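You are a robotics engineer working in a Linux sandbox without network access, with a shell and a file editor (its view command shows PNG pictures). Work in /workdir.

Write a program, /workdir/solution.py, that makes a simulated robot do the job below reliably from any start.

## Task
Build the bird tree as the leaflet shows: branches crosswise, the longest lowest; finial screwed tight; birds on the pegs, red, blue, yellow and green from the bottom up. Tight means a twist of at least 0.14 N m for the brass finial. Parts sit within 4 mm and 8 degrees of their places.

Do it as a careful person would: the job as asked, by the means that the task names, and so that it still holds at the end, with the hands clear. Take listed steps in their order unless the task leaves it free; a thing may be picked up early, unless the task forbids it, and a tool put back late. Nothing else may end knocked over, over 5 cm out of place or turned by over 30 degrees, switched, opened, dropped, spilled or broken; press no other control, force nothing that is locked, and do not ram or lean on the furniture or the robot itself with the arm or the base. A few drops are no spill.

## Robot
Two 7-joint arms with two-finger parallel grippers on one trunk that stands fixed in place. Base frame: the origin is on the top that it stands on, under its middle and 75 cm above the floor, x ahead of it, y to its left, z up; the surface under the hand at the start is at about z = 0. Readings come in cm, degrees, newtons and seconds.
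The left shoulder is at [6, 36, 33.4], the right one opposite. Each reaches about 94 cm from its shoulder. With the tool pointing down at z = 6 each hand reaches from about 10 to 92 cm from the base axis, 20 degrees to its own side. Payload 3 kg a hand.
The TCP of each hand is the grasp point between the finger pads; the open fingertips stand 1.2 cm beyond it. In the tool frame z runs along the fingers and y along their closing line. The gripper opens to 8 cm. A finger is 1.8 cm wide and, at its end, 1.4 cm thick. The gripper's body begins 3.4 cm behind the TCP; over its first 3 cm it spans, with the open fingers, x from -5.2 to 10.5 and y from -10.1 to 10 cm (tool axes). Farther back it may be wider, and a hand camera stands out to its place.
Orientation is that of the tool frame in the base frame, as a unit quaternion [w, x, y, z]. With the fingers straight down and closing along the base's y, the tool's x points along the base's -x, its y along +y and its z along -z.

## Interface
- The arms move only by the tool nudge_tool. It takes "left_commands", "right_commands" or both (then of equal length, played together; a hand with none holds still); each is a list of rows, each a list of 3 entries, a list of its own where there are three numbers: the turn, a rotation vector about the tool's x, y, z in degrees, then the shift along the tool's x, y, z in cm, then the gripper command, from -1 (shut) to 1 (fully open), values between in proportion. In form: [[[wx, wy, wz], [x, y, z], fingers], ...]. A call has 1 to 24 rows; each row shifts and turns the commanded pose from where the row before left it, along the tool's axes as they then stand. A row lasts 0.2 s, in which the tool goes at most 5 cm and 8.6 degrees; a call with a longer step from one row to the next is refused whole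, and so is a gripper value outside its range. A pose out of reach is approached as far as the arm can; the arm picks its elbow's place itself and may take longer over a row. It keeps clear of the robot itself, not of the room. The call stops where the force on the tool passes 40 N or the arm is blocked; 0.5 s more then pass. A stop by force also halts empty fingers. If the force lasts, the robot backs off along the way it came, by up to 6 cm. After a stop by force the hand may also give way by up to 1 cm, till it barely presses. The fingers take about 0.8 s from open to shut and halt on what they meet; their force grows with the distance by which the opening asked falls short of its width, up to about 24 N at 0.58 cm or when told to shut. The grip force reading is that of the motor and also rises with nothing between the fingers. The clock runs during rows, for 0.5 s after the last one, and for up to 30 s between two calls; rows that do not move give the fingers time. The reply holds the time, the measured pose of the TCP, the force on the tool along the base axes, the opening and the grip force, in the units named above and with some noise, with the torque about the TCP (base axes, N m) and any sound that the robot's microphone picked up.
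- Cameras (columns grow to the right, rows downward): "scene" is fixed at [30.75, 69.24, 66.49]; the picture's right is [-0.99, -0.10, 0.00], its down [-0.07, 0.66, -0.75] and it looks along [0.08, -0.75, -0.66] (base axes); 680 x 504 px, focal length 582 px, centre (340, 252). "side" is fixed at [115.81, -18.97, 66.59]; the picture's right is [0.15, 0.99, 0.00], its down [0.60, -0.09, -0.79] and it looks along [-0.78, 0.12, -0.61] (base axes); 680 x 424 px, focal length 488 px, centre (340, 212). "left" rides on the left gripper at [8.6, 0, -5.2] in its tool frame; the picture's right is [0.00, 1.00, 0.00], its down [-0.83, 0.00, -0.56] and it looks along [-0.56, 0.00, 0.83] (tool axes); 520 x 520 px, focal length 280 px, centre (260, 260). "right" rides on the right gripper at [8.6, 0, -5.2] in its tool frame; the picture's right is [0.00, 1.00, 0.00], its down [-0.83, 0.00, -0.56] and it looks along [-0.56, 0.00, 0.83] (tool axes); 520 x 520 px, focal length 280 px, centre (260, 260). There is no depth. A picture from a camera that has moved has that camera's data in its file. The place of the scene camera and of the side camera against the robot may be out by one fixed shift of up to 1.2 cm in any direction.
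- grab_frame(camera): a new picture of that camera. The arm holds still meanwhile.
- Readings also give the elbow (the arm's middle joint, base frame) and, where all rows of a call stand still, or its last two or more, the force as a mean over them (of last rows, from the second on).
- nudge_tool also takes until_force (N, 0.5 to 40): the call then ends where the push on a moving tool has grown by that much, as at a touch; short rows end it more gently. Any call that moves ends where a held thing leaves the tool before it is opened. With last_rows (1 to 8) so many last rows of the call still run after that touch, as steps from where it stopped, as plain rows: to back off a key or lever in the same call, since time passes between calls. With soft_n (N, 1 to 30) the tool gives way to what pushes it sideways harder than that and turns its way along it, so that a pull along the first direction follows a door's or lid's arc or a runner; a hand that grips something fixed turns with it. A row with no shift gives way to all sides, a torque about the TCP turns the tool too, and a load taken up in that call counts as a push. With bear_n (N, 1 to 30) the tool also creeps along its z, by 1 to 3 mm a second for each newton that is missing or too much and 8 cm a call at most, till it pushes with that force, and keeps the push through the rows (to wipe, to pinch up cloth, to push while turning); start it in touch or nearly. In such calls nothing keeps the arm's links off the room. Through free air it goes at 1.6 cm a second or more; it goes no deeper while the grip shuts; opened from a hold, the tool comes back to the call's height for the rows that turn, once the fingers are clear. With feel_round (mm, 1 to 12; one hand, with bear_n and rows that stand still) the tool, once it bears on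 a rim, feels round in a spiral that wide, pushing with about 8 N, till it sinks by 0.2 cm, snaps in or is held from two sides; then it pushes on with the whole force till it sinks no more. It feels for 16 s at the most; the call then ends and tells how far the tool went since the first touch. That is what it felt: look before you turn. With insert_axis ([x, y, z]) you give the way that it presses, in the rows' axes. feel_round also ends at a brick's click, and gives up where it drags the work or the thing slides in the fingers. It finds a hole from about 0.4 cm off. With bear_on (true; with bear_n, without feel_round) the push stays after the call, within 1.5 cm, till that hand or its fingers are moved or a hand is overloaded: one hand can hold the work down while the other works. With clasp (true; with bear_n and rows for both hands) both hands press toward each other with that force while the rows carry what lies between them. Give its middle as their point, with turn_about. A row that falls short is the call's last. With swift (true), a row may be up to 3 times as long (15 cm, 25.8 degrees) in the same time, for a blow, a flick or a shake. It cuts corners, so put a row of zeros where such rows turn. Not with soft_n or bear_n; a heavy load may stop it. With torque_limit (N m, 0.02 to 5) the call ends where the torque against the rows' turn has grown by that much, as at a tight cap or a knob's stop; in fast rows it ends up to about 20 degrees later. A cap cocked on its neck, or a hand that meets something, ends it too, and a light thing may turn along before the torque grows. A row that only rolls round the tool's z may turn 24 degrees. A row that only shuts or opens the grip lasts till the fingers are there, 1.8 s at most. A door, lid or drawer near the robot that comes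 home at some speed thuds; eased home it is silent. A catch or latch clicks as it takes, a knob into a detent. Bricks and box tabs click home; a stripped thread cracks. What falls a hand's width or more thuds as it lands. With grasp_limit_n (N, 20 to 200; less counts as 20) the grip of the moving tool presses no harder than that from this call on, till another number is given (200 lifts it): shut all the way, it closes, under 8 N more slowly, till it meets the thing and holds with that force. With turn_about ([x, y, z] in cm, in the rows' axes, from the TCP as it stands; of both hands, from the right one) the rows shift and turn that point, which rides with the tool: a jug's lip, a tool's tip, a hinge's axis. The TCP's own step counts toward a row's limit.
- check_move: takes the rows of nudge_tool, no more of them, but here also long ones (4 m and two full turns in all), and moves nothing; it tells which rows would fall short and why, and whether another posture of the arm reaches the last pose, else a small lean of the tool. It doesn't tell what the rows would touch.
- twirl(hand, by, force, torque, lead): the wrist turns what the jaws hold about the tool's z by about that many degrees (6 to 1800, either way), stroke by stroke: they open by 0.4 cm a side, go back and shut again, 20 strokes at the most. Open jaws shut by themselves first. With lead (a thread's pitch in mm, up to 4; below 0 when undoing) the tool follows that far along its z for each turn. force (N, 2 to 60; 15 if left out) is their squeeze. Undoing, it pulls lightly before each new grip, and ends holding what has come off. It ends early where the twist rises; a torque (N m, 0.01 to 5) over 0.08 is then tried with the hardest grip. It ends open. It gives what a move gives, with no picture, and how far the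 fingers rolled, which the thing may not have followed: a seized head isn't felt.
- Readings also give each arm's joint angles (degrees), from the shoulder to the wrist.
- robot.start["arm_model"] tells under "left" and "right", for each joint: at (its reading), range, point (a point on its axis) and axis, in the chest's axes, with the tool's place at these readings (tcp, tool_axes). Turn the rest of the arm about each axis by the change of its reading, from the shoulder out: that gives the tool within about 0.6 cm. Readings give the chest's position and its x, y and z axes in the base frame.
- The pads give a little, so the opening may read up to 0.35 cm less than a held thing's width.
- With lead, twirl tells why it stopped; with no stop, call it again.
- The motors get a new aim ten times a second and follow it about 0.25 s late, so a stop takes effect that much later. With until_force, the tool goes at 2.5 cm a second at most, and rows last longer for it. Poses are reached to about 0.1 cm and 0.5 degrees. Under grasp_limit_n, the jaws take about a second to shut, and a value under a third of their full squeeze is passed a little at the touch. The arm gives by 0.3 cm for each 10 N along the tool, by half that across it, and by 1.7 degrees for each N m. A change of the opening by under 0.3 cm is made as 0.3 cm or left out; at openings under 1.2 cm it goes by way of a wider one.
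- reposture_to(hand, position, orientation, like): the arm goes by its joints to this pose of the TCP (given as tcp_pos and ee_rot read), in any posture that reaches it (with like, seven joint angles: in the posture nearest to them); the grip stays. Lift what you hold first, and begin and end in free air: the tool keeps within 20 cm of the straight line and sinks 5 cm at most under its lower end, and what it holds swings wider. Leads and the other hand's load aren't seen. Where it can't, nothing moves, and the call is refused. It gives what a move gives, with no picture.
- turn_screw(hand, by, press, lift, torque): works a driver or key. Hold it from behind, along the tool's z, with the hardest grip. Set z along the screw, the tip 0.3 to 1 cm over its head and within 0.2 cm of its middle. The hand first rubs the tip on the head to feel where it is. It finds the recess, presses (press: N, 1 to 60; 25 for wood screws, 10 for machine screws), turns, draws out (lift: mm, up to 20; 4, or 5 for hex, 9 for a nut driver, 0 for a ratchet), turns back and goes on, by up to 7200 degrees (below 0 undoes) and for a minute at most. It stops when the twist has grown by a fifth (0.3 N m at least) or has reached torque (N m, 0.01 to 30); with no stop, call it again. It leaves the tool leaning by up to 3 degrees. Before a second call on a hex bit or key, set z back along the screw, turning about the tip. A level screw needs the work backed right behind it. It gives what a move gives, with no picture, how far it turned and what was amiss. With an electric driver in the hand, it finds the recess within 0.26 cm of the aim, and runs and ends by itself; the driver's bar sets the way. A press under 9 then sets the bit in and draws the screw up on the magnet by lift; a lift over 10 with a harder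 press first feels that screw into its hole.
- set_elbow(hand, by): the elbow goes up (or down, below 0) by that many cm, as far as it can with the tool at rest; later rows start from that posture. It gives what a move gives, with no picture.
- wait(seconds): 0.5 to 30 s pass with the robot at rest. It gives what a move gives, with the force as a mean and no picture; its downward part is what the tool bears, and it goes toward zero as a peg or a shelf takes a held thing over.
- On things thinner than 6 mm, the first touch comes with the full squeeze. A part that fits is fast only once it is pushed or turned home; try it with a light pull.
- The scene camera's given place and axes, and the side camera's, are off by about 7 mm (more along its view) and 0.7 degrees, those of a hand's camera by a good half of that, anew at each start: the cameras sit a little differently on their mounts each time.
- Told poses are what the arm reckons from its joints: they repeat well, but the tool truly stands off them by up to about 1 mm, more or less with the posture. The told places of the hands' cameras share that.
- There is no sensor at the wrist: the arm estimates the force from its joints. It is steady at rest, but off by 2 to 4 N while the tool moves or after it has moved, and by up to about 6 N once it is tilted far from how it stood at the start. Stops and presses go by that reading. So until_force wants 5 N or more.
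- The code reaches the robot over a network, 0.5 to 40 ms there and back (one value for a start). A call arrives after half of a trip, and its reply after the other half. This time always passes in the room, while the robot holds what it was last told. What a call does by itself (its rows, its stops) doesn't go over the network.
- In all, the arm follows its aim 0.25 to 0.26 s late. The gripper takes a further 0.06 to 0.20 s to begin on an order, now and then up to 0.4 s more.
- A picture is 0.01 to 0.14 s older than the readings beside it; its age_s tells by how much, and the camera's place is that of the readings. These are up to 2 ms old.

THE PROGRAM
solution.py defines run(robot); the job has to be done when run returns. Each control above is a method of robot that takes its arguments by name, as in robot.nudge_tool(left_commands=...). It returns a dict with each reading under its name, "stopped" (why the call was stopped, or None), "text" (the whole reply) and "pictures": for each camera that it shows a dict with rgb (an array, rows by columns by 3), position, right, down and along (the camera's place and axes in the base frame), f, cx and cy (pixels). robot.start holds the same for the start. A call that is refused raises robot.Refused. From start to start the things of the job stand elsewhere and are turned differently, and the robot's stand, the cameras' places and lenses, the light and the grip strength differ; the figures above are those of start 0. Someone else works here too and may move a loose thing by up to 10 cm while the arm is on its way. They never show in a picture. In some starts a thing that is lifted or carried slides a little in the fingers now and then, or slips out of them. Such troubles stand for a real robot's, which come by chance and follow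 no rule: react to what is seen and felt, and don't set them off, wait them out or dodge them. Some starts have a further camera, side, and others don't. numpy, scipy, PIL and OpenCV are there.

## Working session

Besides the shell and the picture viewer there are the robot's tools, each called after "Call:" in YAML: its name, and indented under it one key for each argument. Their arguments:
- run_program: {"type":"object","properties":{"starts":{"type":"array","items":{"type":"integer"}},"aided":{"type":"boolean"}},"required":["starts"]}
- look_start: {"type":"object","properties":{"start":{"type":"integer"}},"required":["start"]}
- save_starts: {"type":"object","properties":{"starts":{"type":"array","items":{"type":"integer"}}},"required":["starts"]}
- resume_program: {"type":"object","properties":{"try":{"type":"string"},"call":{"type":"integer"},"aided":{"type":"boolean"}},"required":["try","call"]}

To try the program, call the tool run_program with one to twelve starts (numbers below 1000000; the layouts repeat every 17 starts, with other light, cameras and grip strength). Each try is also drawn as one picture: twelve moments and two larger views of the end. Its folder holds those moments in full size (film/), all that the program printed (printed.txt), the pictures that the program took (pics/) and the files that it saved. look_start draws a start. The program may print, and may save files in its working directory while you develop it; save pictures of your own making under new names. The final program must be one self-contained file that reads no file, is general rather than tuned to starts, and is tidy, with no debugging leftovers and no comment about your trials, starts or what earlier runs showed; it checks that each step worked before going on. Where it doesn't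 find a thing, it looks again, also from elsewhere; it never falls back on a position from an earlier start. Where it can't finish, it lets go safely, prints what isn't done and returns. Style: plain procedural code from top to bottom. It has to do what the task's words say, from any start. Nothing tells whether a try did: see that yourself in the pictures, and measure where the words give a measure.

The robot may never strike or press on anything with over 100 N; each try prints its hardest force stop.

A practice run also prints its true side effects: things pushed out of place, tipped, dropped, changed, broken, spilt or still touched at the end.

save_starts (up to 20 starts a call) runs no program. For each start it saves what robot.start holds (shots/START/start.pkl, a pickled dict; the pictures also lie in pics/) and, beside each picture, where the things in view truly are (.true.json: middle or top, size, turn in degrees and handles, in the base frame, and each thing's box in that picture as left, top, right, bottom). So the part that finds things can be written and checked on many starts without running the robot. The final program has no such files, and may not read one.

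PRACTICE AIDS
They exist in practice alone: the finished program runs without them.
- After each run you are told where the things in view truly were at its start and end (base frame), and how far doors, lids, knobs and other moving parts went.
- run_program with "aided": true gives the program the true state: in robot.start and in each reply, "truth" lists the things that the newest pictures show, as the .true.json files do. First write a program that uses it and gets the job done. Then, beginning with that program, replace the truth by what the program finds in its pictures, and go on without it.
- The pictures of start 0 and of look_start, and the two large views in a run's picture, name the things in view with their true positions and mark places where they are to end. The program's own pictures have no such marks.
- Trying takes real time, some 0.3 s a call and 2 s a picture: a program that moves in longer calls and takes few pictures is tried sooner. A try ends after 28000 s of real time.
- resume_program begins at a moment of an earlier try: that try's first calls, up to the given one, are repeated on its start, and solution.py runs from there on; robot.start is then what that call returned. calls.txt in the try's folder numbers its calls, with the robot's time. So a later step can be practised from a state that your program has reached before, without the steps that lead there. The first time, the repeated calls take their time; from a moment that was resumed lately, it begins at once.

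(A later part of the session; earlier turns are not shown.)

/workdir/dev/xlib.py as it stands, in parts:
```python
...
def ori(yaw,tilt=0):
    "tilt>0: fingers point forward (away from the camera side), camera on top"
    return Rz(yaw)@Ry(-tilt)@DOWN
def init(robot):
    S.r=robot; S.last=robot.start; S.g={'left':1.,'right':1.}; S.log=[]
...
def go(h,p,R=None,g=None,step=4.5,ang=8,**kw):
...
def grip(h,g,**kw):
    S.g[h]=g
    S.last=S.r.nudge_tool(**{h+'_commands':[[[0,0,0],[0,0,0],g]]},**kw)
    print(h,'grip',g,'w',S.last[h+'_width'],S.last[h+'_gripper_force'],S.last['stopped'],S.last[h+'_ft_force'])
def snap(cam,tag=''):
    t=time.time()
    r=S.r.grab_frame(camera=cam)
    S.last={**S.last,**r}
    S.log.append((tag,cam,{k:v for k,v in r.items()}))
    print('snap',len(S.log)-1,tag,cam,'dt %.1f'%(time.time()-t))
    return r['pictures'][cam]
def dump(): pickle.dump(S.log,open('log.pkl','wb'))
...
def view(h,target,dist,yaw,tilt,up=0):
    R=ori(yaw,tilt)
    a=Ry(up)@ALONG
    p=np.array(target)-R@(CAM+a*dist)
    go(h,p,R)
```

```bash
cd /workdir; ls -R runs/003_start1 | head -70; head -30 runs/003_start1/printed.txt; cat runs/003_start1/calls.txt | head -20
cat > dev/mont.py <<'E'
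import sys,glob,numpy as np,cv2
from PIL import Image
# mont.py out cols scale files...
out,cols,sc=sys.argv[1],int(sys.argv[2]),float(sys.argv[3])
ims=[]
for f in sys.argv[4:]:
    im=np.array(Image.open(f).convert('RGB'))
    if sc!=1: im=cv2.resize(im,None,fx=sc,fy=sc,interpolation=cv2.INTER_CUBIC if sc>1 else cv2.INTER_AREA)
    cv2.putText(im,f.split('/')[-1][:-4],(5,18),0,.55,(255,0,255),2)
    ims.append(im)
H=max(i.shape[0] for i in ims);W=max(i.shape[1] for i in ims)
rows=-(-len(ims)//cols)
c=np.zeros((H*rows,W*cols,3),np.uint8)
for k,i in enumerate(ims): c[k//cols*H:k//cols*H+i.shape[0],k%cols*W:k%cols*W+i.shape[1]]=i
Image.fromarray(c).save(out)
E
```

```text
runs/003_start1:
calls.txt
film
film.png
log.pkl
pics
printed.txt
solution.py

runs/003_start1/film:
00_0s.png
01_6s.png
02_6s.png
03_13s.png
04_13s.png
05_18s.png
06_18s.png
07_24s.png
08_24s.png
09_27s.png
10_27s.png
11_27s.png

runs/003_start1/pics:
000_left.json
000_left.png
000_right.json
000_right.png
000_scene.json
000_scene.png
000_side.json
000_side.png
002_left.json
002_left.png
004_left.json
004_left.png
008_right.json
008_right.png
010_left.json
010_left.png
012_left.json
012_left.png
016_left.json
016_left.png
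018_left.json
018_left.png
020_left.json
020_left.png
024_right.json
024_right.png
026_right.json
026_right.png
029_right.json
029_right.png
031_right.json
031_right.png
033_right.json
033_right.png
034_scene.json
034_scene.png
035_side.json
035_side.png
/workdir/runs/003_start1 True ['Refused', 'start']
left go [50  5 28] err [0.02 0.   0.  ] 0.34 F [3.0, -0.1, 0.9] w 7.99 q [29.8, 1.6, 5.4, 124.7, -0.2, 53.5, 35.5] pics [] dt 0.5
time: 1.0
left_tcp_pos: [50.02, 5.0, 28.0]
left_ee_rot: [0.002, -0.002, 1.0, -0.001]
left_ft_force: [3.0, -0.1, 0.9]
left_wrist_torque: [0.12, 0.41, -0.04]
left_width: 7.99
left_gripper_force: 0.0
left_joint angles: [29.8, 1.6, 5.4, 124.7, -0.2, 53.5, 35.5]
left_elbow: [13.5, 30.79, 64.8]
right_tcp_pos: [45.1, -44.38, 25.53]
right_ee_rot: [0.001, 0.002, 1.0, 0.001]
right_ft_force: [-0.4, -0.1, -0.4]
right_wrist_torque: [0.0, 0.0, 0.02]
right_width: 7.99
right_gripper_force: 0.1
right_joint angles: [-14.0, -19.5, 1.9, 151.8, 1.0, 47.7, -12.7]
right_elbow: [3.29, -35.09, 65.92]
left joints allow a turn about the tool's z of: [240.0, -80.0]
chest position: [0.0, -0.01, 33.4]
chest axes: [[1.0, 0.0, 0.0], [0.0, 1.0, 0.0], [0.0, 0.0, 1.0]]
snap 0 over left dt 0.6
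left go [48  8 12] err [-0.11  0.06 -0.03] 0.36 F [0.7, -0.4, 1.2] w 7.99 q [28.8, 13.9, 4.7, 136.7, -2.2, 29.5, 34.9] pics [] dt 0.7
snap 1 near left dt 0.5
left go [50 -8 25] err [ 0.13 -0.08  0.03] 0.38 F [1.6, 1.0, 0.1] w 7.99 q [29.9, 18.4, 16.4, 107.1, -6.2, 55.8, -11.0] pics [] dt 1.2
right go [ 45 -50  25] err [-0.03 -0.06 -0.03] 0.34 F [0.2, -1.1, -0.3] w 7.99 q [-17.1, -16.3, -2.8, 149.7, -0.8, 46.6, -19.0] pics [] dt 0.5
snap 2 over right dt 0.8
left go [ 54 -17  10] err [0.05 0.   0.09] 0.28 F [0.8, -0.3, 1.1] w 7.99 q [37.2, 46.3, 13.3, 85.4, -12.7, 49.5, -5.2] pics [] dt 0.7
snap 3 base left dt 0.5
1 1.0 s nudge_tool
2 1.0 s grab_frame
3 2.3 s nudge_tool
4 2.3 s grab_frame
5 4.6 s nudge_tool
6 5.5 s nudge_tool
7 5.5 s grab_frame
8 6.8 s nudge_tool
9 6.9 s grab_frame
10 7.8 s nudge_tool
11 7.8 s grab_frame
12 9.4 s nudge_tool
13 13.0 s nudge_tool
14 13.0 s grab_frame
15 13.9 s nudge_tool
16 13.9 s grab_frame
17 15.1 s nudge_tool
18 15.1 s grab_frame
19 18.0 s nudge_tool
20 19.5 s nudge_tool
```

```bash
cd /workdir; P=runs/003_start1/pics; python3 dev/mont.py dev/o.png 3 1 $P/002_left.png $P/004_left.png $P/008_right.png $P/010_left.png $P/012_left.png $P/033_right.png; python3 dev/mont.py dev/o2.png 2 1.5 $P/024_right.png $P/026_right.png $P/029_right.png $P/031_right.png;  python3 dev/mont.py dev/o3.png 2 1.5 $P/016_left.png $P/018_left.png $P/020_left.png $P/034_scene.png
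```

```text
(no output)
```

View /workdir/dev/o.png

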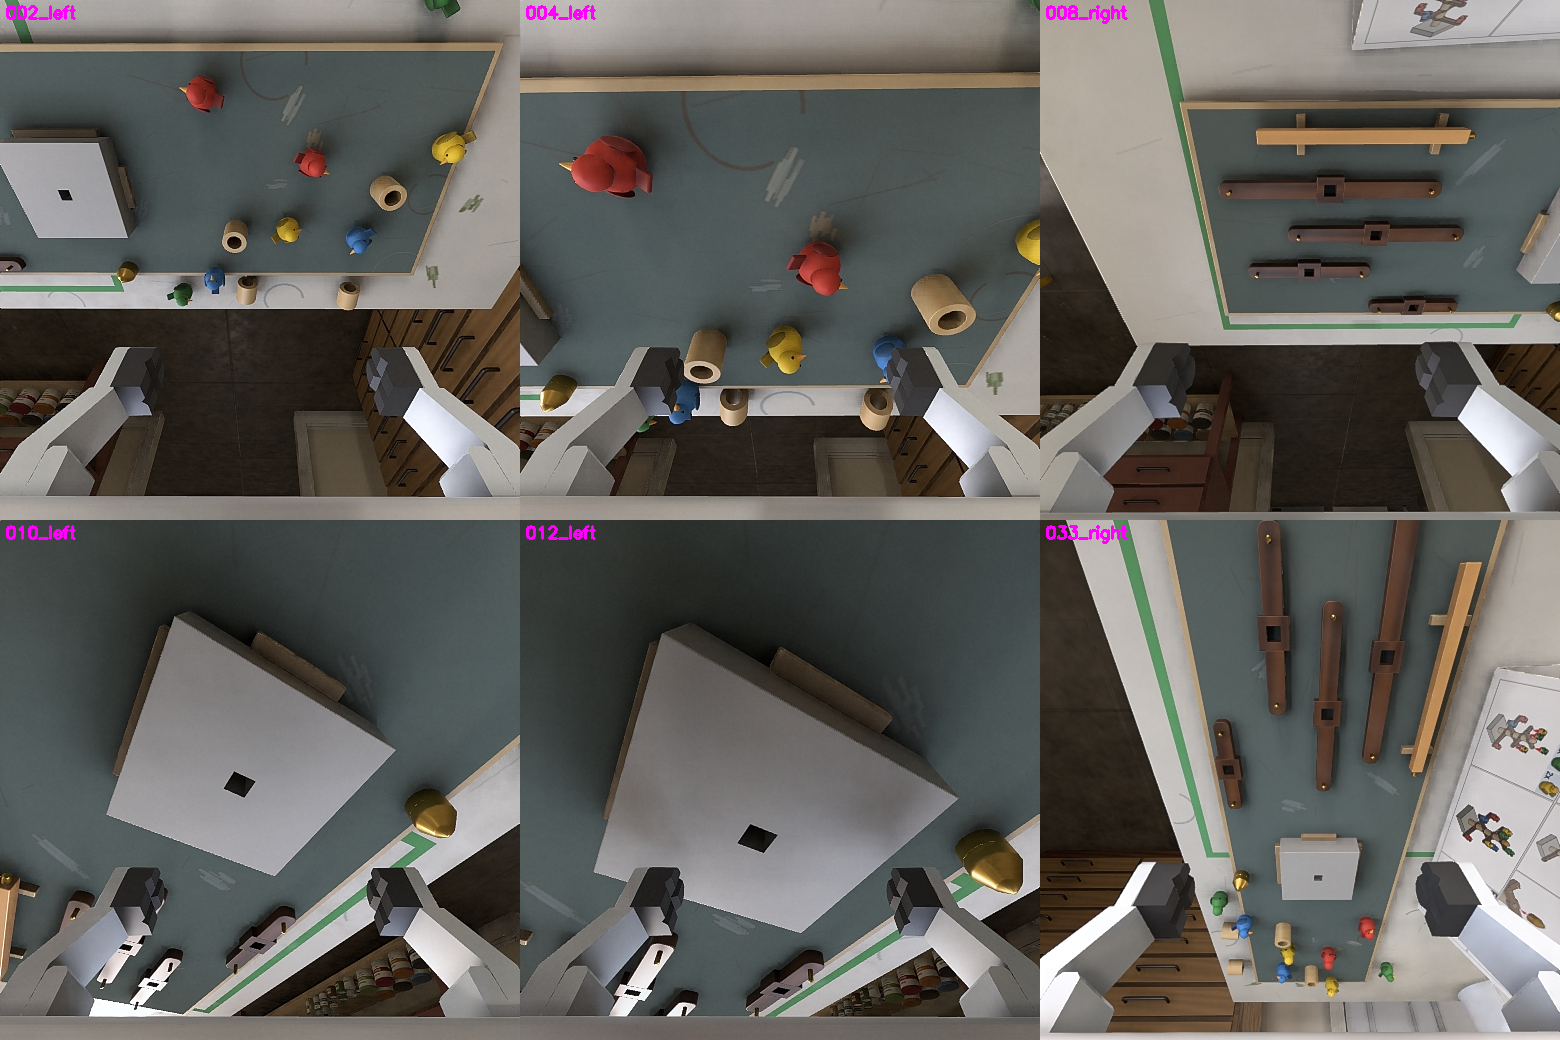

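View /workdir/dev/o2.png

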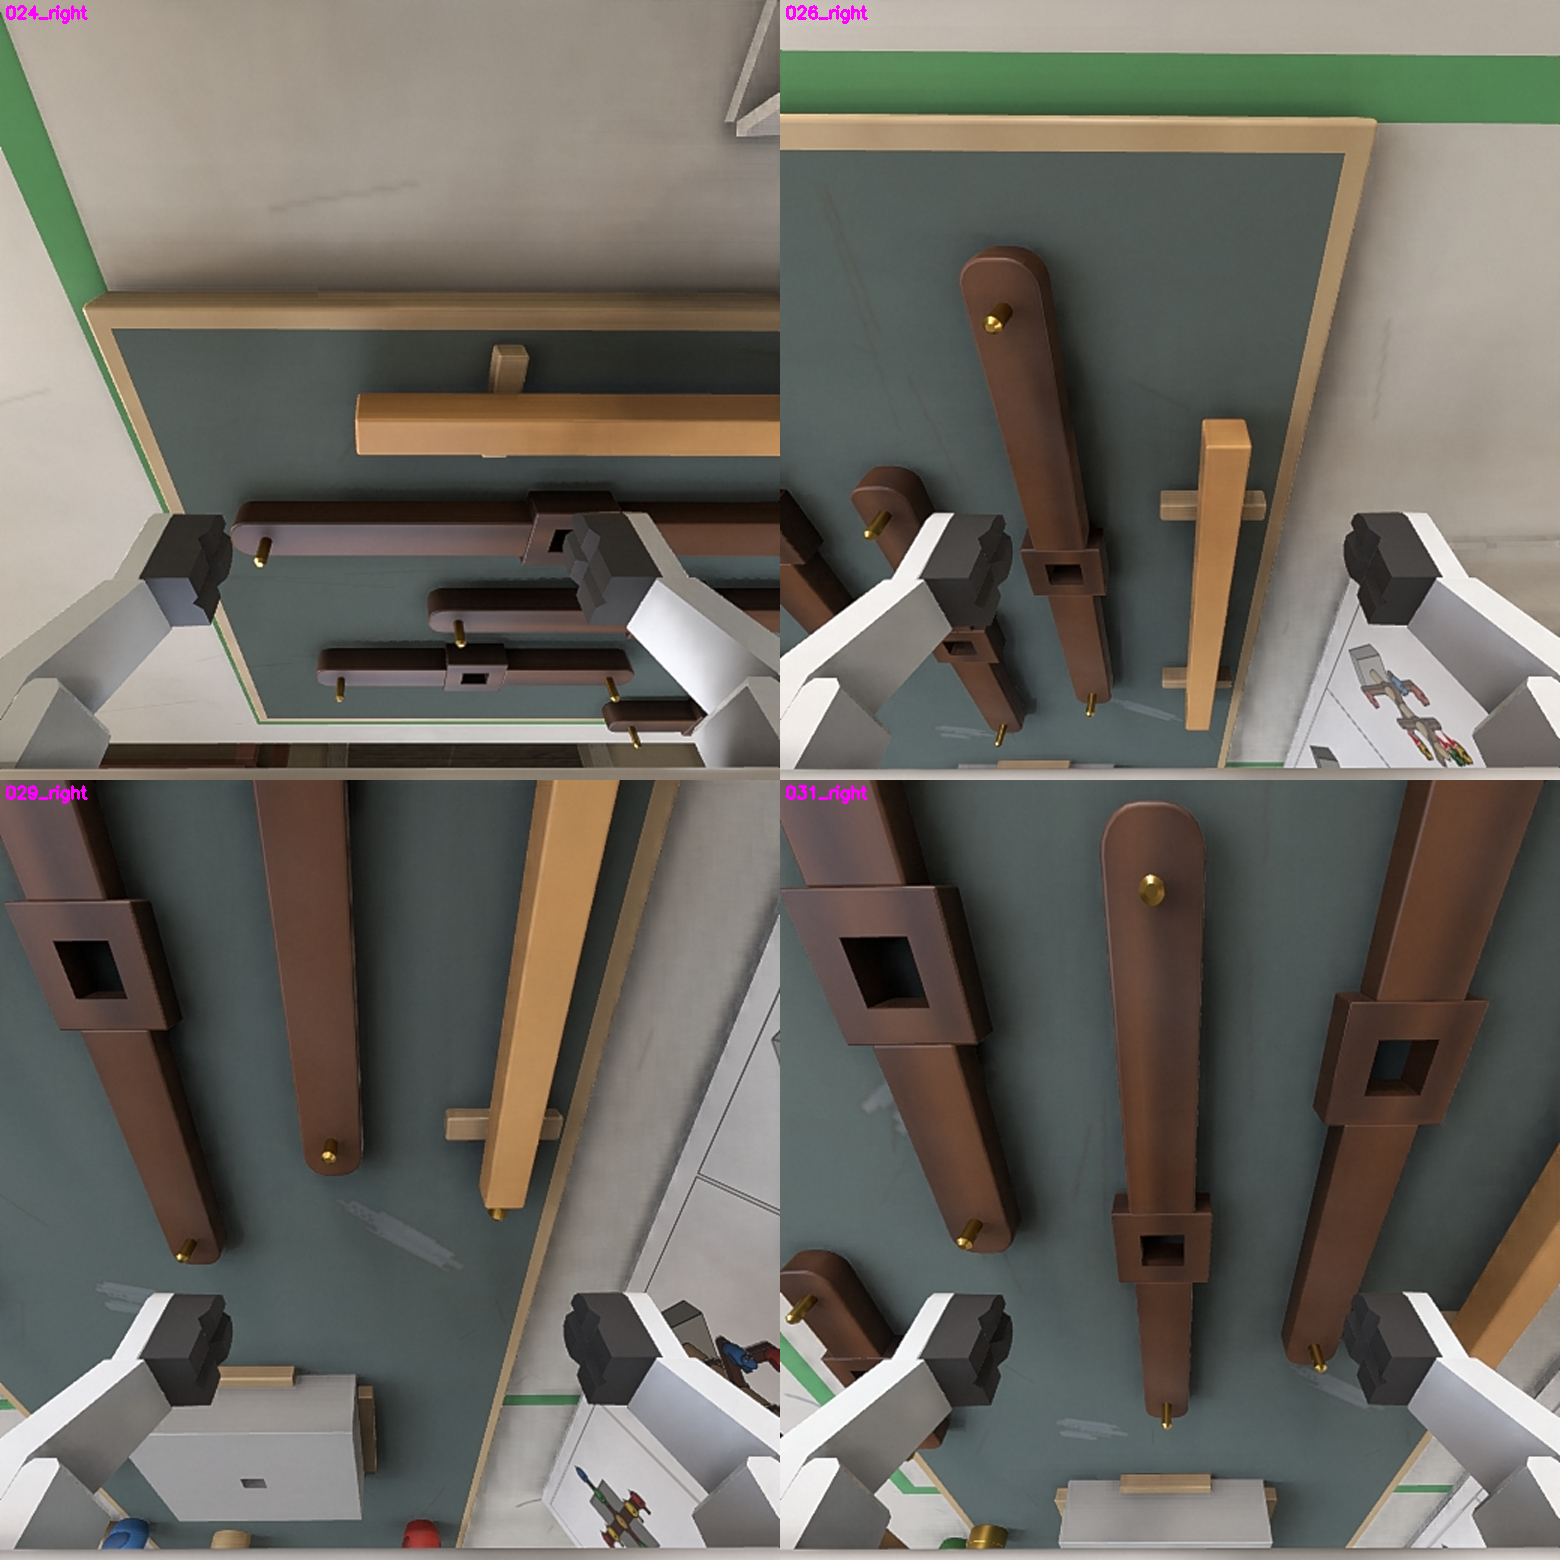

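View /workdir/dev/o3.png

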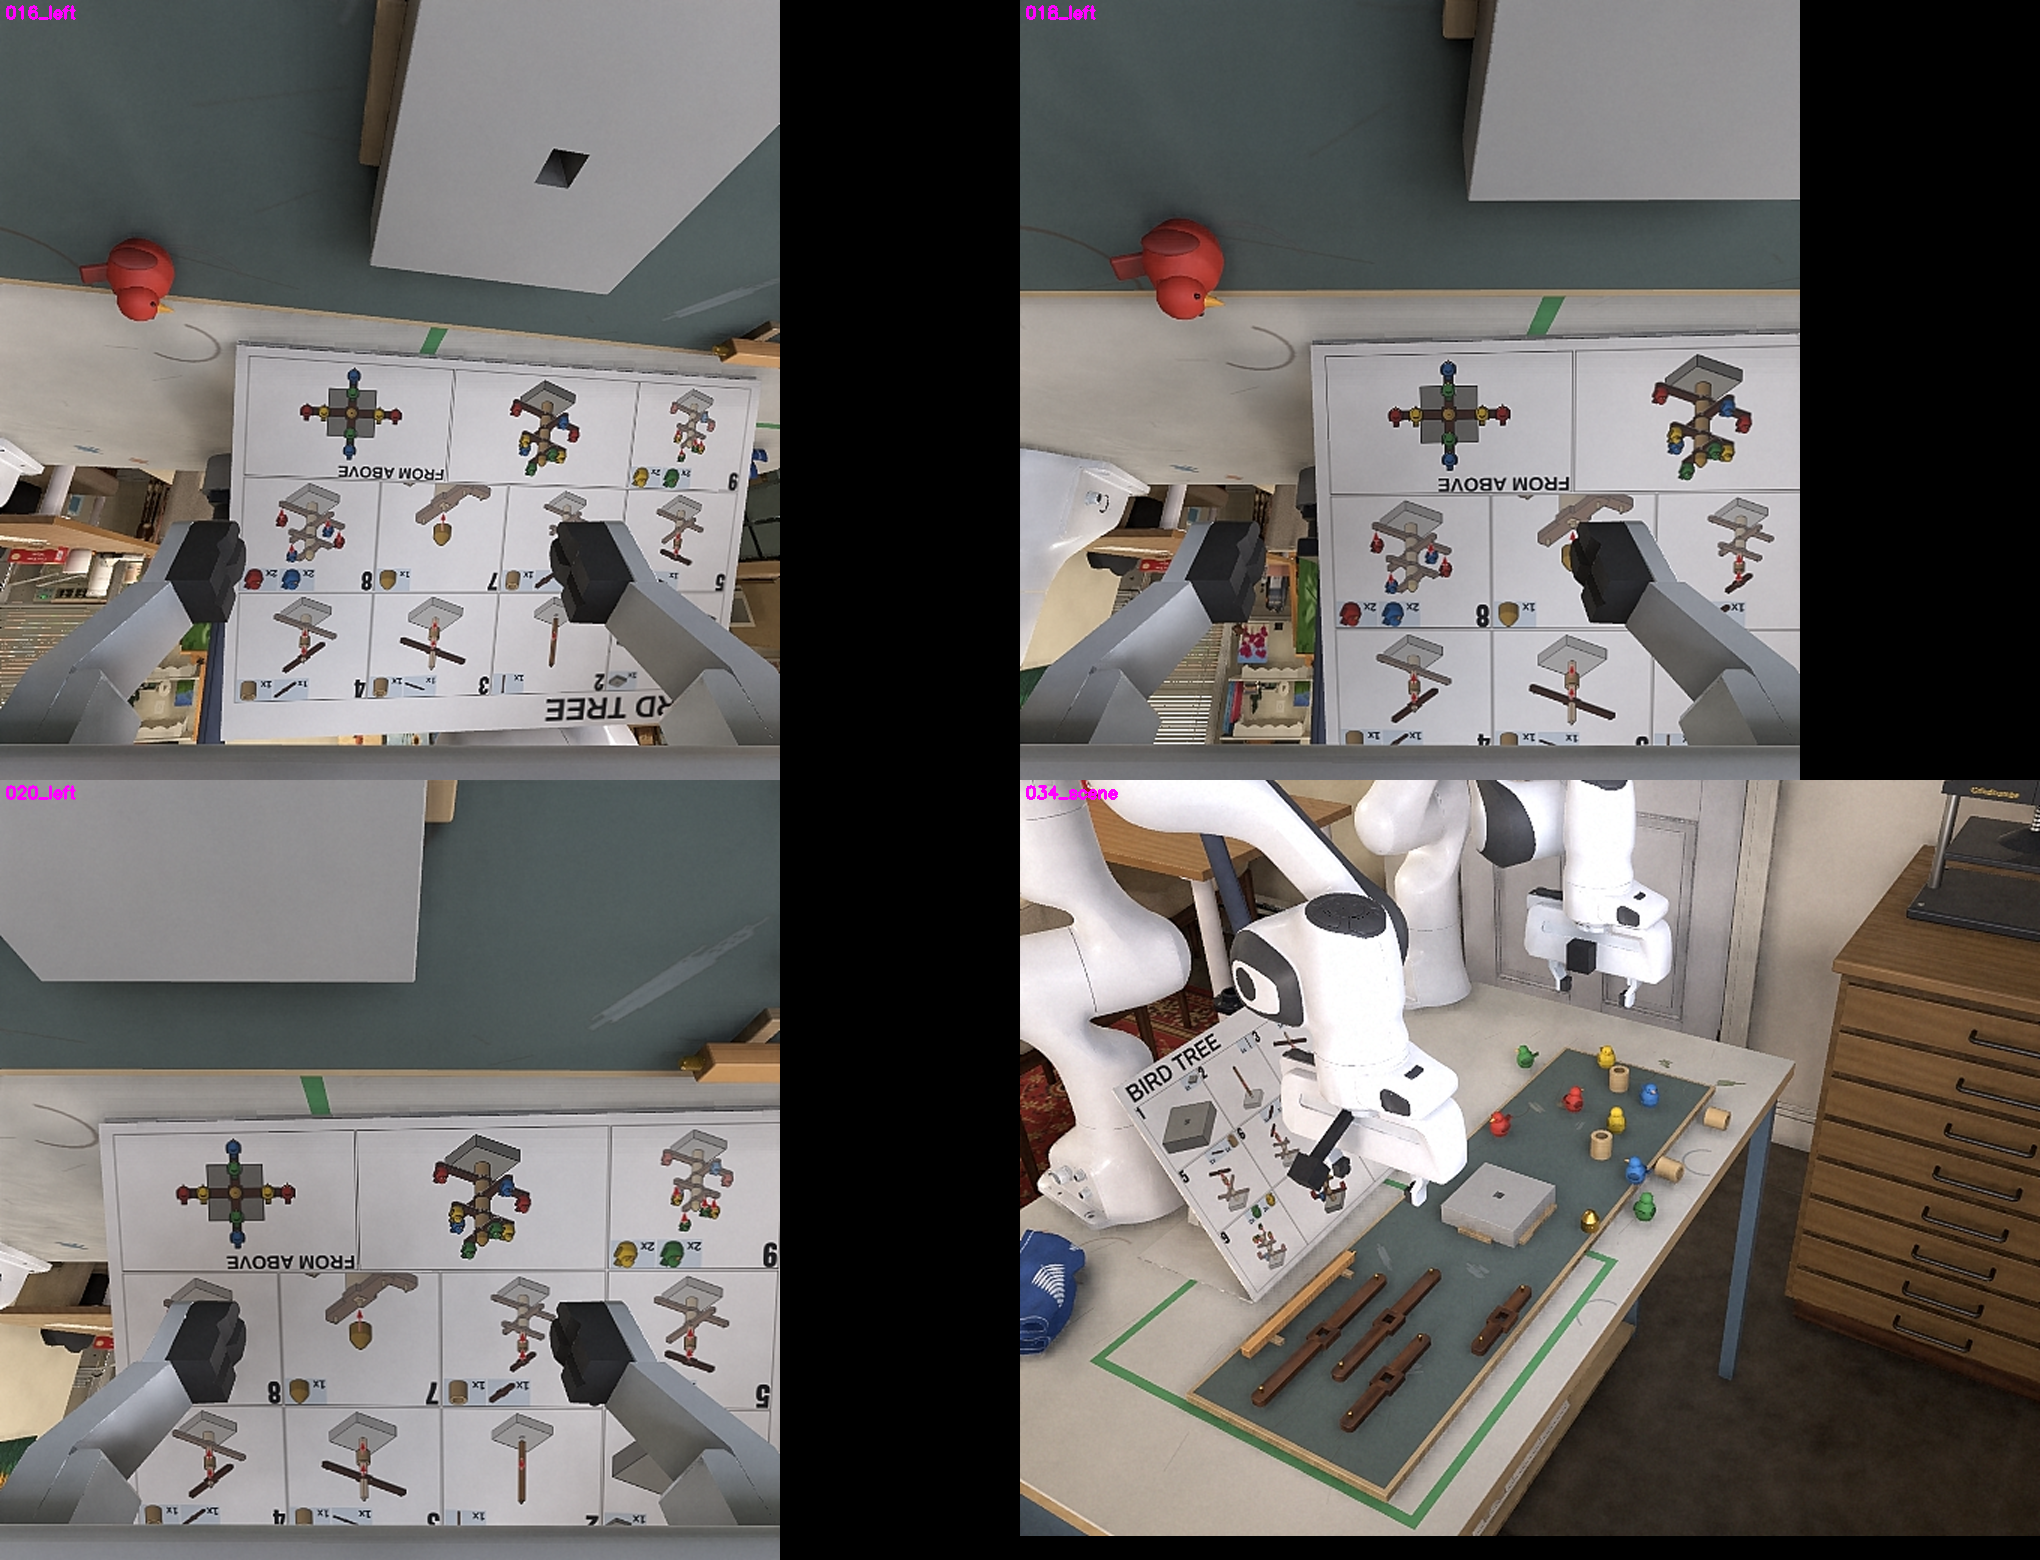

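```bash
cd /workdir; cat > dev/e2.py <<'E'
def look(h,target,dist,az,el,roll=0):
    "camera optical axis heading az, pitched el below the horizon"
    view(h,target,dist,az,90-el-34.15)
def run(robot):
    init(robot)
    go('right',[55,-35,30],ori(0,0))
    go('left',[58,10,30],ori(-90,0))
    # right hand from its +y side
    look('left',[53,-35,36],30,-90,0); snap('left','hand side')
    look('left',[55,-35,33],22,-90,0); snap('left','hand side')
    go('right',[55,-25,30],ori(90,0))
    look('left',[55,-25,36],25,-90,0); snap('left','hand front')
    go('right',[55,-25,30],ori(90,80))
    look('left',[55,-25,30],25,-90,0); snap('left','hand under')
    go('right',[55,-35,30],ori(90,0))
    # bird
    go('left',[49.2,9.9,20],ori(0,0))
    R=ori(157+90-180-180,0)
    go('left',[49.2,9.9,12],R); snap('left','bird')
    go('left',[49.2,9.9,2.7],R); snap('left','bird')
    grip('left',-1); snap('left','bird held')
    go('left',[49.2,9.9,15],R); snap('left','bird held')
    go('left',[55,-10,30],ori(-90,0))
    go('left',[55,-10,30],ori(-90,90))
    go('right',[55,-35,30],ori(90,56))
    look('right',[55,-11,30],14,90,0); snap('right','bird under')
    go('left',[55,-10,30],ori(-90,60)); snap('right','bird under')
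    go('left',[55,-10,30],ori(-90,0)); snap('right','bird side')
    go('left',[55,-10,30],ori(-45,0)); snap('right','bird side')
    go('right',[55,-35,30],ori(90,0))
    go('left',[49.2,9.9,15],R)
    go('left',[49.2,9.9,2.75],R); grip('left',1); snap('left','bird')
    go('left',[49.2,9.9,15],R)
    dump()
E
cat dev/xlib.py dev/e2.py > solution.py
```

```text
(no output)
```

Call:
run_program:
  starts: [1]

```text
start 1: the program ran to its end; ended at 50 s after 39 calls; force stops 1, the hardest at 51 N; side effects: none; picture: runs/004_start1/film.png
truly, at the start (base frame, cm): square tree stem middle [41.7, -44.0, 2.5], turned -103.0 degrees; wooden spacer middle [68.6, 2.6, 1.4], turned -96.0 degrees; perching bird middle [43.0, -0.5, 3.1], turned -18.0 degrees; perching bird middle [49.2, 9.9, 3.1], turned 157.0 degrees; perching bird middle [58.6, 17.4, 3.1], turned 49.0 degrees; wooden spacer middle [58.4, 1.5, 2.8], turned -32.0 degrees; long branch middle [52.3, -41.5, 2.2], turned 90.0 degrees; perching bird middle [65.8, -1.8, 3.1], turned -89.0 degrees; longest branch middle [47.0, -47.0, 2.2], turned 90.0 degrees; wooden spacer middle [69.7, 18.1, 1.4], turned 90.0 degrees; perching bird middle [57.8, 7.7, 3.1], turned -150.0 degrees; perching bird middle [47.6, 24.8, 3.1], turned 45.0 degrees; perching bird middle [35.7, 20.1, 1.9], turned -60.0 degrees; wooden spacer middle [52.7, 19.2, 2.8], turned 35.0 degrees; shortest branch middle [63.6, -34.7, 2.2], turned 90.0 degrees; perching bird middle [69.3, -7.6, 1.9], turned -180.0 degrees
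truly, at the end (base frame, cm): square tree stem middle [41.7, -44.0, 2.5], turned -102.0 degrees; wooden spacer middle [68.6, 2.6, 1.4], turned -96.0 degrees; perching bird middle [43.0, -0.5, 3.1], turned -18.0 degrees; perching bird middle [49.2, 9.9, 3.1], turned 156.0 degrees; perching bird middle [58.6, 17.4, 3.1], turned 49.0 degrees; wooden spacer middle [58.4, 1.5, 2.8], turned -32.0 degrees; long branch middle [52.3, -41.5, 2.2], turned 90.0 degrees; perching bird middle [65.8, -1.8, 3.1], turned -89.0 degrees; longest branch middle [47.0, -47.0, 2.2], turned 90.0 degrees; wooden spacer middle [69.7, 18.1, 1.4], turned 90.0 degrees; perching bird middle [57.8, 7.7, 3.1], turned -150.0 degrees; perching bird middle [47.6, 24.8, 3.1], turned 45.0 degrees; perching bird middle [35.7, 20.1, 1.9], turned -60.0 degrees; wooden spacer middle [52.7, 19.2, 2.8], turned 35.0 degrees; shortest branch middle [63.6, -34.7, 2.2], turned 90.0 degrees; perching bird middle [69.3, -7.6, 1.9], turned -180.0 degrees
6.3] pics [] dt 1.7
left go [49.2  9.9 20. ] err [-0.03  0.02  0.07] 0.11 F [2.0, -1.6, -0.5] w 7.99 q [19.1, 3.8, 12.0, 135.5, -1.3, 40.8, 32.1] pics [] dt 1.9
left go [49.2  9.9 12. ] err [-0.13 -0.03 -0.1 ] 0.15 F [1.6, -0.5, -0.2] w 7.99 q [9.5, 15.0, 20.6, 136.5, -10.6, 30.0, -74.4] pics [] dt 2.3
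snap 4 bird left dt 0.6
left go [49.2  9.9  2.7] err [ 0.08 -0.03  0.02] 0.19 F [0.9, -0.2, 0.6] w 7.99 q [14.6, 29.1, 13.6, 133.4, -20.1, 19.4, -67.3] pics [] dt 0.8
snap 5 bird left dt 0.4
left grip -1 w 2.56 25.6 None [1.1, -0.3, 0.0]
snap 6 bird held left dt 0.6
left go [49.2  9.9 15. ] err [ 0.    0.07 -0.06] 0.23 F [0.6, -0.9, -2.2] w 2.56 q [6.9, 10.9, 23.6, 136.3, -7.7, 34.1, -76.4] pics [] dt 1.8
snap 7 bird held left dt 0.5
left go [ 55 -10  30] err [-0.01  0.01  0.09] 0.36 F [0.0, 0.0, -2.4] w 2.56 q [22.8, 25.0, 24.5, 91.2, -11.0, 66.1, -40.6] pics [] dt 2.0
left go [ 55 -10  30] err [ 0.03 -0.01  0.  ] 0.4 F [-1.8, 1.0, 1.4] w 2.56 q [-23.9, 38.1, 62.5, 116.3, 96.2, 45.2, -149.1] pics [] dt 3.4
right go [ 55 -35  30] err [0.   0.   0.08] 0.24 F [1.7, -2.8, 0.5] w 7.99 q [12.6, 2.7, -29.8, 127.1, 54.4, 81.2, -132.0] pics [] dt 2.3
right go [ 55.   -15.87  34.2 ] err [-0.07  0.01  0.08] 0.13 F [0.9, -2.8, -0.6] w 7.99 q [23.7, -4.6, -16.0, 131.0, 63.8, 64.4, -118.2] pics [] dt 1.7
snap 8 bird under right dt 0.5
left go [ 55 -10  30] err [ 0.03 -0.03  0.09] 0.12 F [0.8, 1.3, -1.5] w 2.56 q [-11.9, 23.1, 54.0, 115.5, 69.6, 30.2, -113.0] pics [] dt 1.6
snap 9 bird under right dt 0.5
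left go [ 55 -10  30] err [ 0.    0.04 -0.03] 0.41 F [1.3, -1.6, -1.5] w 2.56 q [24.0, 24.9, 23.0, 91.2, -10.2, 66.1, -41.1] pics [] dt 2.5
snap 10 bird side right dt 0.5
left go [ 55 -10  30] err [-0.53  0.21 -0.03] 4.08 F [-19.1, 17.9, 1.2] w 2.56 q [28.4, 22.1, 17.4, 94.8, -7.1, 62.3, -1.1] pics [] dt 1.9
snap 11 bird side right dt 0.4
right go [ 55 -35  30] err [-0.82  1.2  -0.17] 0.85 F [0.8, -0.5, -0.4] w 7.99 q [14.1, -8.6, -11.4, 133.4, -1.5, 55.8, -86.1] pics [] dt 1.9
left go [49.2  9.9 15. ] err [-0.05 -0.02 -0.08] 0.77 F [3.4, -0.3, -0.3] w 2.56 q [10.0, 10.6, 20.7, 136.6, -7.0, 33.4, -76.1] pics [] dt 2.6
left go [49.2   9.9   2.75] err [-0.05  0.    0.01] 0.43 F [0.5, -0.3, -1.3] w 2.56 q [15.4, 28.8, 13.0, 133.7, -19.7, 19.3, -67.9] pics [] dt 1.4
left grip 1 w 7.99 0.1 None [0.7, -0.3, -1.1]
snap 12 bird left dt 0.4
left go [49.2  9.9 15. ] err [-0.04  0.   -0.02] 0.28 F [0.7, -1.1, -1.0] w 7.99 q [7.8, 10.8, 22.8, 136.4, -7.0, 33.9, -76.8] pics [] dt 0.6
```

```bash
cd /workdir; head -14 runs/004_start1/printed.txt | cut -c1-200; P=runs/004_start1/pics; python3 dev/mont.py dev/o.png 4 0.9 $(ls $P/*.png | grep -v 000_ | head -12)
```

```text
right go [ 55 -35  30] err [-0.05  0.09 -0.06] 0.11 F [0.8, -0.6, 0.7] w 7.99 q [-8.7, -7.8, 9.7, 132.6, 1.6, 55.1, 0.2] pics [] dt 0.9
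left go [58 10 30] err [ 0.03 -0.06 -0.09] 0.27 F [0.9, -0.3, -0.1] w 7.99 q [17.9, 7.6, 8.9, 114.0, -1.1, 58.5, -62.8] pics [] dt 1.7
left go [ 53.   -14.13  40.2 ] err [-0.07 -0.05 -0.11] 0.19 F [-0.5, 0.4, 0.9] w 7.99 q [20.0, 9.6, 22.9, 109.6, 65.2, 38.8, -94.1] pics [] dt 1.2
snap 0 hand side left dt 1.0
left go [ 55.   -22.13  37.2 ] err [0.   0.03 0.02] 0.23 F [-1.0, 1.1, -0.7] w 7.99 q [26.1, 23.8, 23.7, 95.9, 57.9, 32.4, -88.2] pics [] dt 0.6
snap 1 hand side left dt 0.4
STOP stopped in row 7 (right hand): the force on the tool passed its limit at 51 N (the readings are from after the stop) (hand on the other arm); the commanded pose is now the measured one
right go [ 55 -25  30] err [ 0.74 -6.   -0.08] 51.95 F [1.6, 0.2, -1.0] w 7.99 q [15.8, -4.0, -10.6, 127.5, 1.6, 60.2, -33.8] pics [] dt 1.7
left go [55.   -9.13 40.2 ] err [-0.04  0.13  0.03] 1.19 F [-0.7, -0.6, -1.0] w 7.99 q [14.5, 6.4, 22.3, 112.9, 67.0, 43.1, -97.9] pics [] dt 0.9
snap 2 hand front left dt 0.5
right go [ 55 -25  30] err [ 0.   -0.02 -0.03] 0.39 F [2.7, -2.6, 0.7] w 7.99 q [15.7, 8.9, -27.4, 130.7, 77.7, 92.9, -140.6] pics [] dt 1.9
left go [55.   -9.13 34.2 ] err [-0.02  0.03  0.03] 0.24 F [-0.6, -0.7, 0.6] w 7.99 q [14.7, 11.1, 22.9, 114.6, 70.7, 40.5, -105.5] pics [] dt 0.8
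snap 3 hand under left dt 0.4
right go [ 55 -35  30] err [-0.01 -0.03  0.04] 0.41 F [1.4, 0.0, 0.1] w 7.99 q [16.9, -8.1, -15.3, 132.5, -3.0, 55.3, -86.3] pics [] dt 1.7
```

View /workdir/dev/o.png

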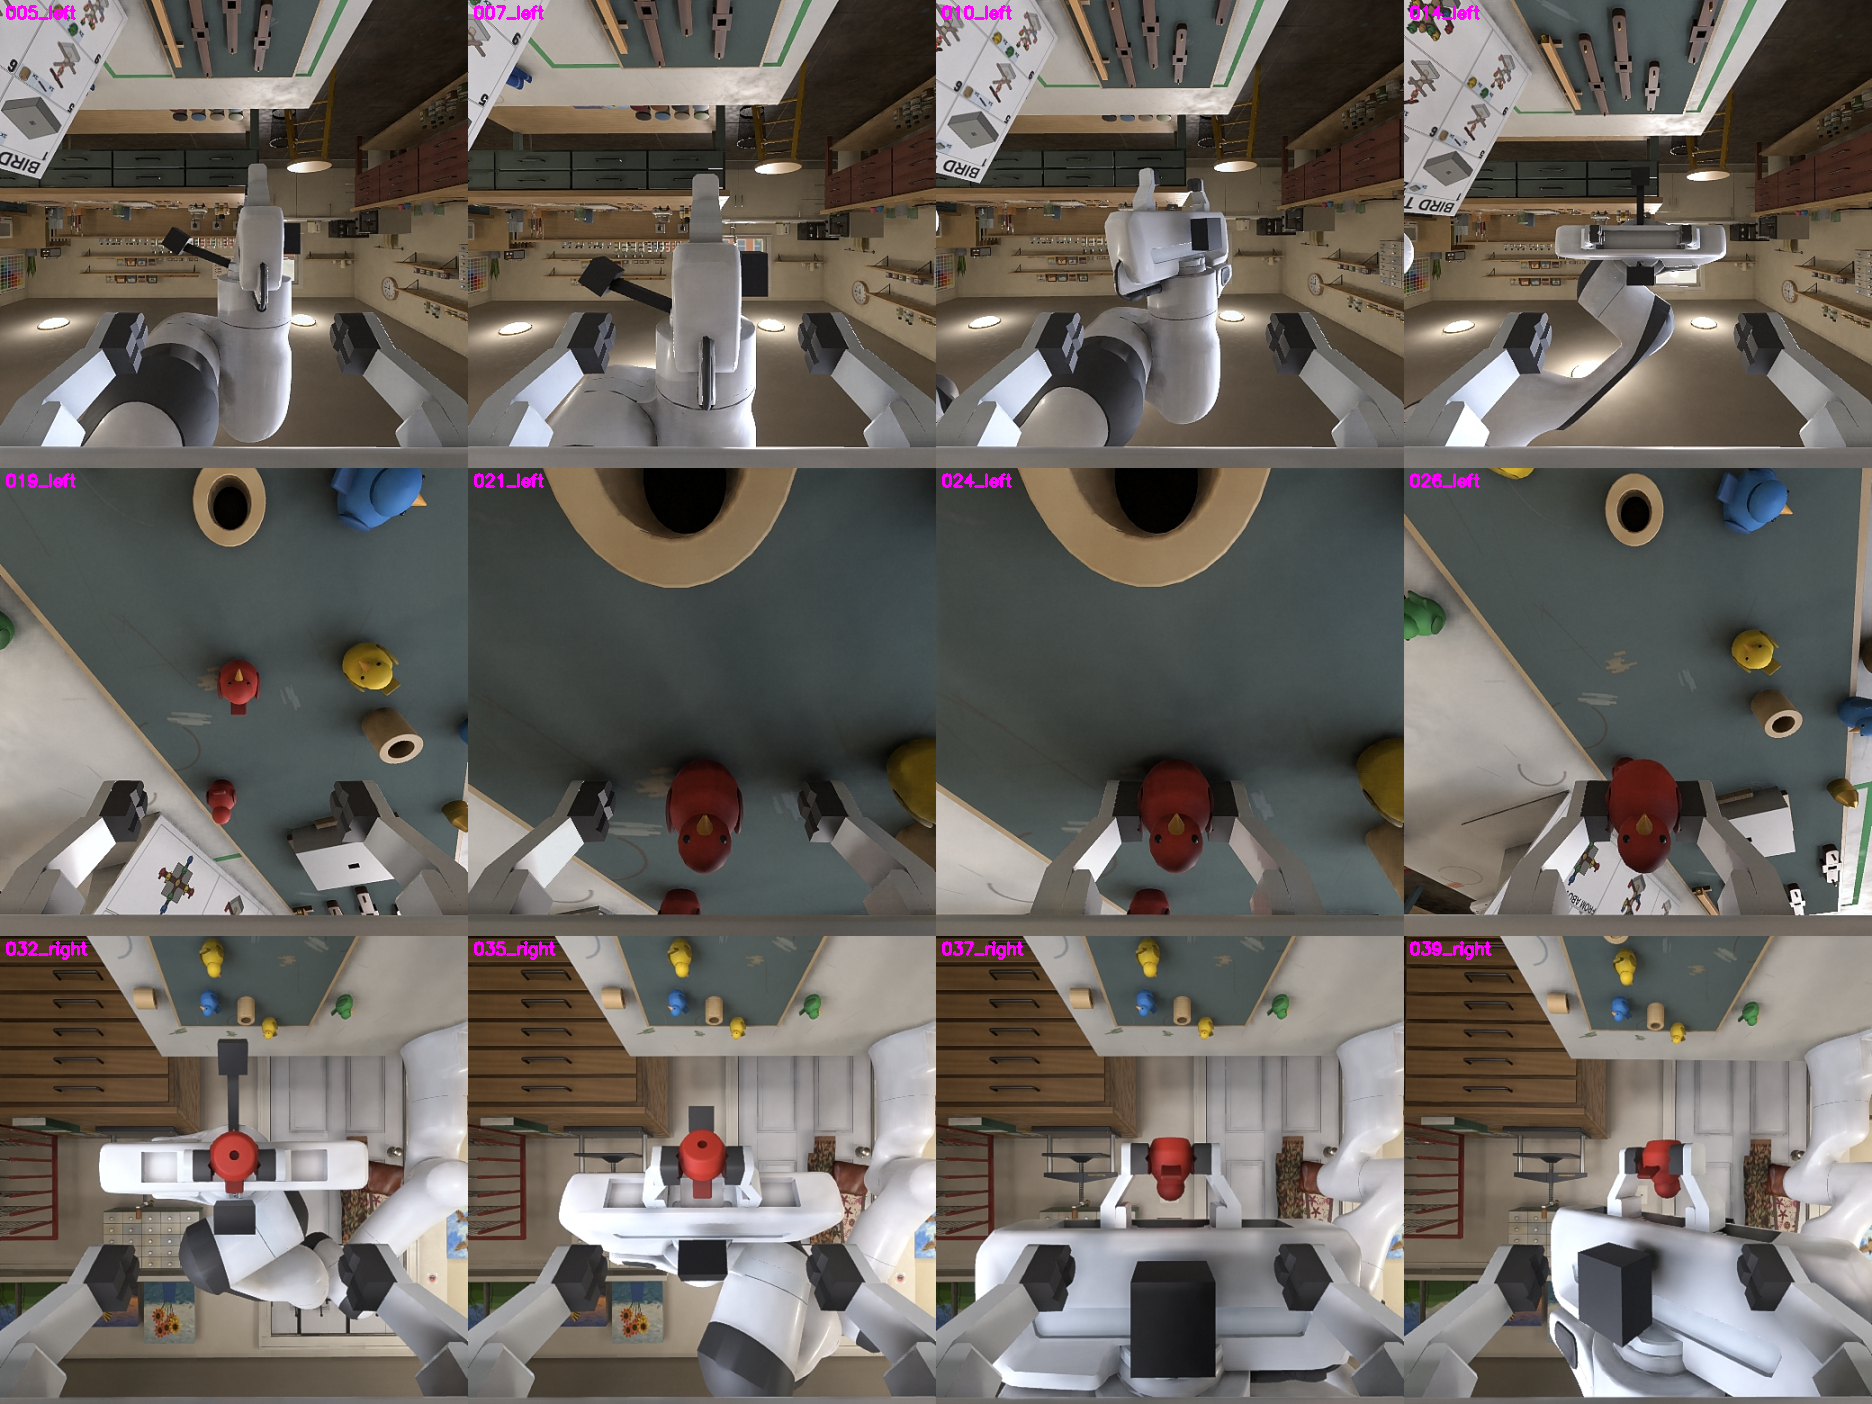

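```bash
cd /workdir; cat > dev/ortho.py <<'E'
import numpy as np, cv2, json
from PIL import Image
def load(f):
    p=json.load(open(f[:-4]+'.json')); p={k:np.array(v) if isinstance(v,list) else v for k,v in p.items()}
    p['rgb']=np.array(Image.open(f).convert('RGB')); return p
def proj(p,X):
    d=X-p['position']; z=d@p['along']
    return np.stack([p['cx']+p['f']*(d@p['right'])/z, p['cy']+p['f']*(d@p['down'])/z],-1)
def ortho(p,o,u,v,ur,vr,s=40,grid=1):
    a=np.arange(ur[0],ur[1],1/s);b=np.arange(vr[1],vr[0],-1/s)
    X=np.array(o,float)+a[None,:,None]*np.array(u,float)+b[:,None,None]*np.array(v,float)
    q=proj(p,X).astype(np.float32)-0.5
    im=cv2.remap(p['rgb'],q[...,0],q[...,1],cv2.INTER_CUBIC)
    ov=im.copy()
    for k in np.arange(np.ceil(ur[0]),ur[1],grid):
        x=int(round((k-ur[0])*s)); cv2.line(ov,(x,0),(x,im.shape[0]),(0,255,255),1); cv2.putText(im,'%g'%k,(x+2,12),0,.4,(255,0,255),1);cv2.putText(ov,'%g'%k,(x+2,12),0,.4,(255,0,255),1)
    for k in np.arange(np.ceil(vr[0]),vr[1],grid):
        y=int(round((vr[1]-k)*s)); cv2.line(ov,(0,y),(im.shape[1],y),(0,255,255),1); cv2.putText(im,'%g'%k,(2,y-2),0,.4,(255,0,255),1);cv2.putText(ov,'%g'%k,(2,y-2),0,.4,(255,0,255),1)
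    return cv2.addWeighted(im,.7,ov,.3,0)
E
cat > dev/t.py <<'E'
from ortho import *
P='../runs/004_start1/pics/'
a=ortho(load(P+'007_left.png'),[55,-35,30],[-1,0,0],[0,0,1],(-8,14),(-3,19),36)
b=ortho(load(P+'014_left.png'),[55,-25-3.4*.985,30+.6],[1,0,0],[0,-.17,-.985],(-12,12),(-9,13),36)
Image.fromarray(np.hstack([a,b])).save('o.png')
E
cd dev; python3 t.py
```

```text
(no output)
```

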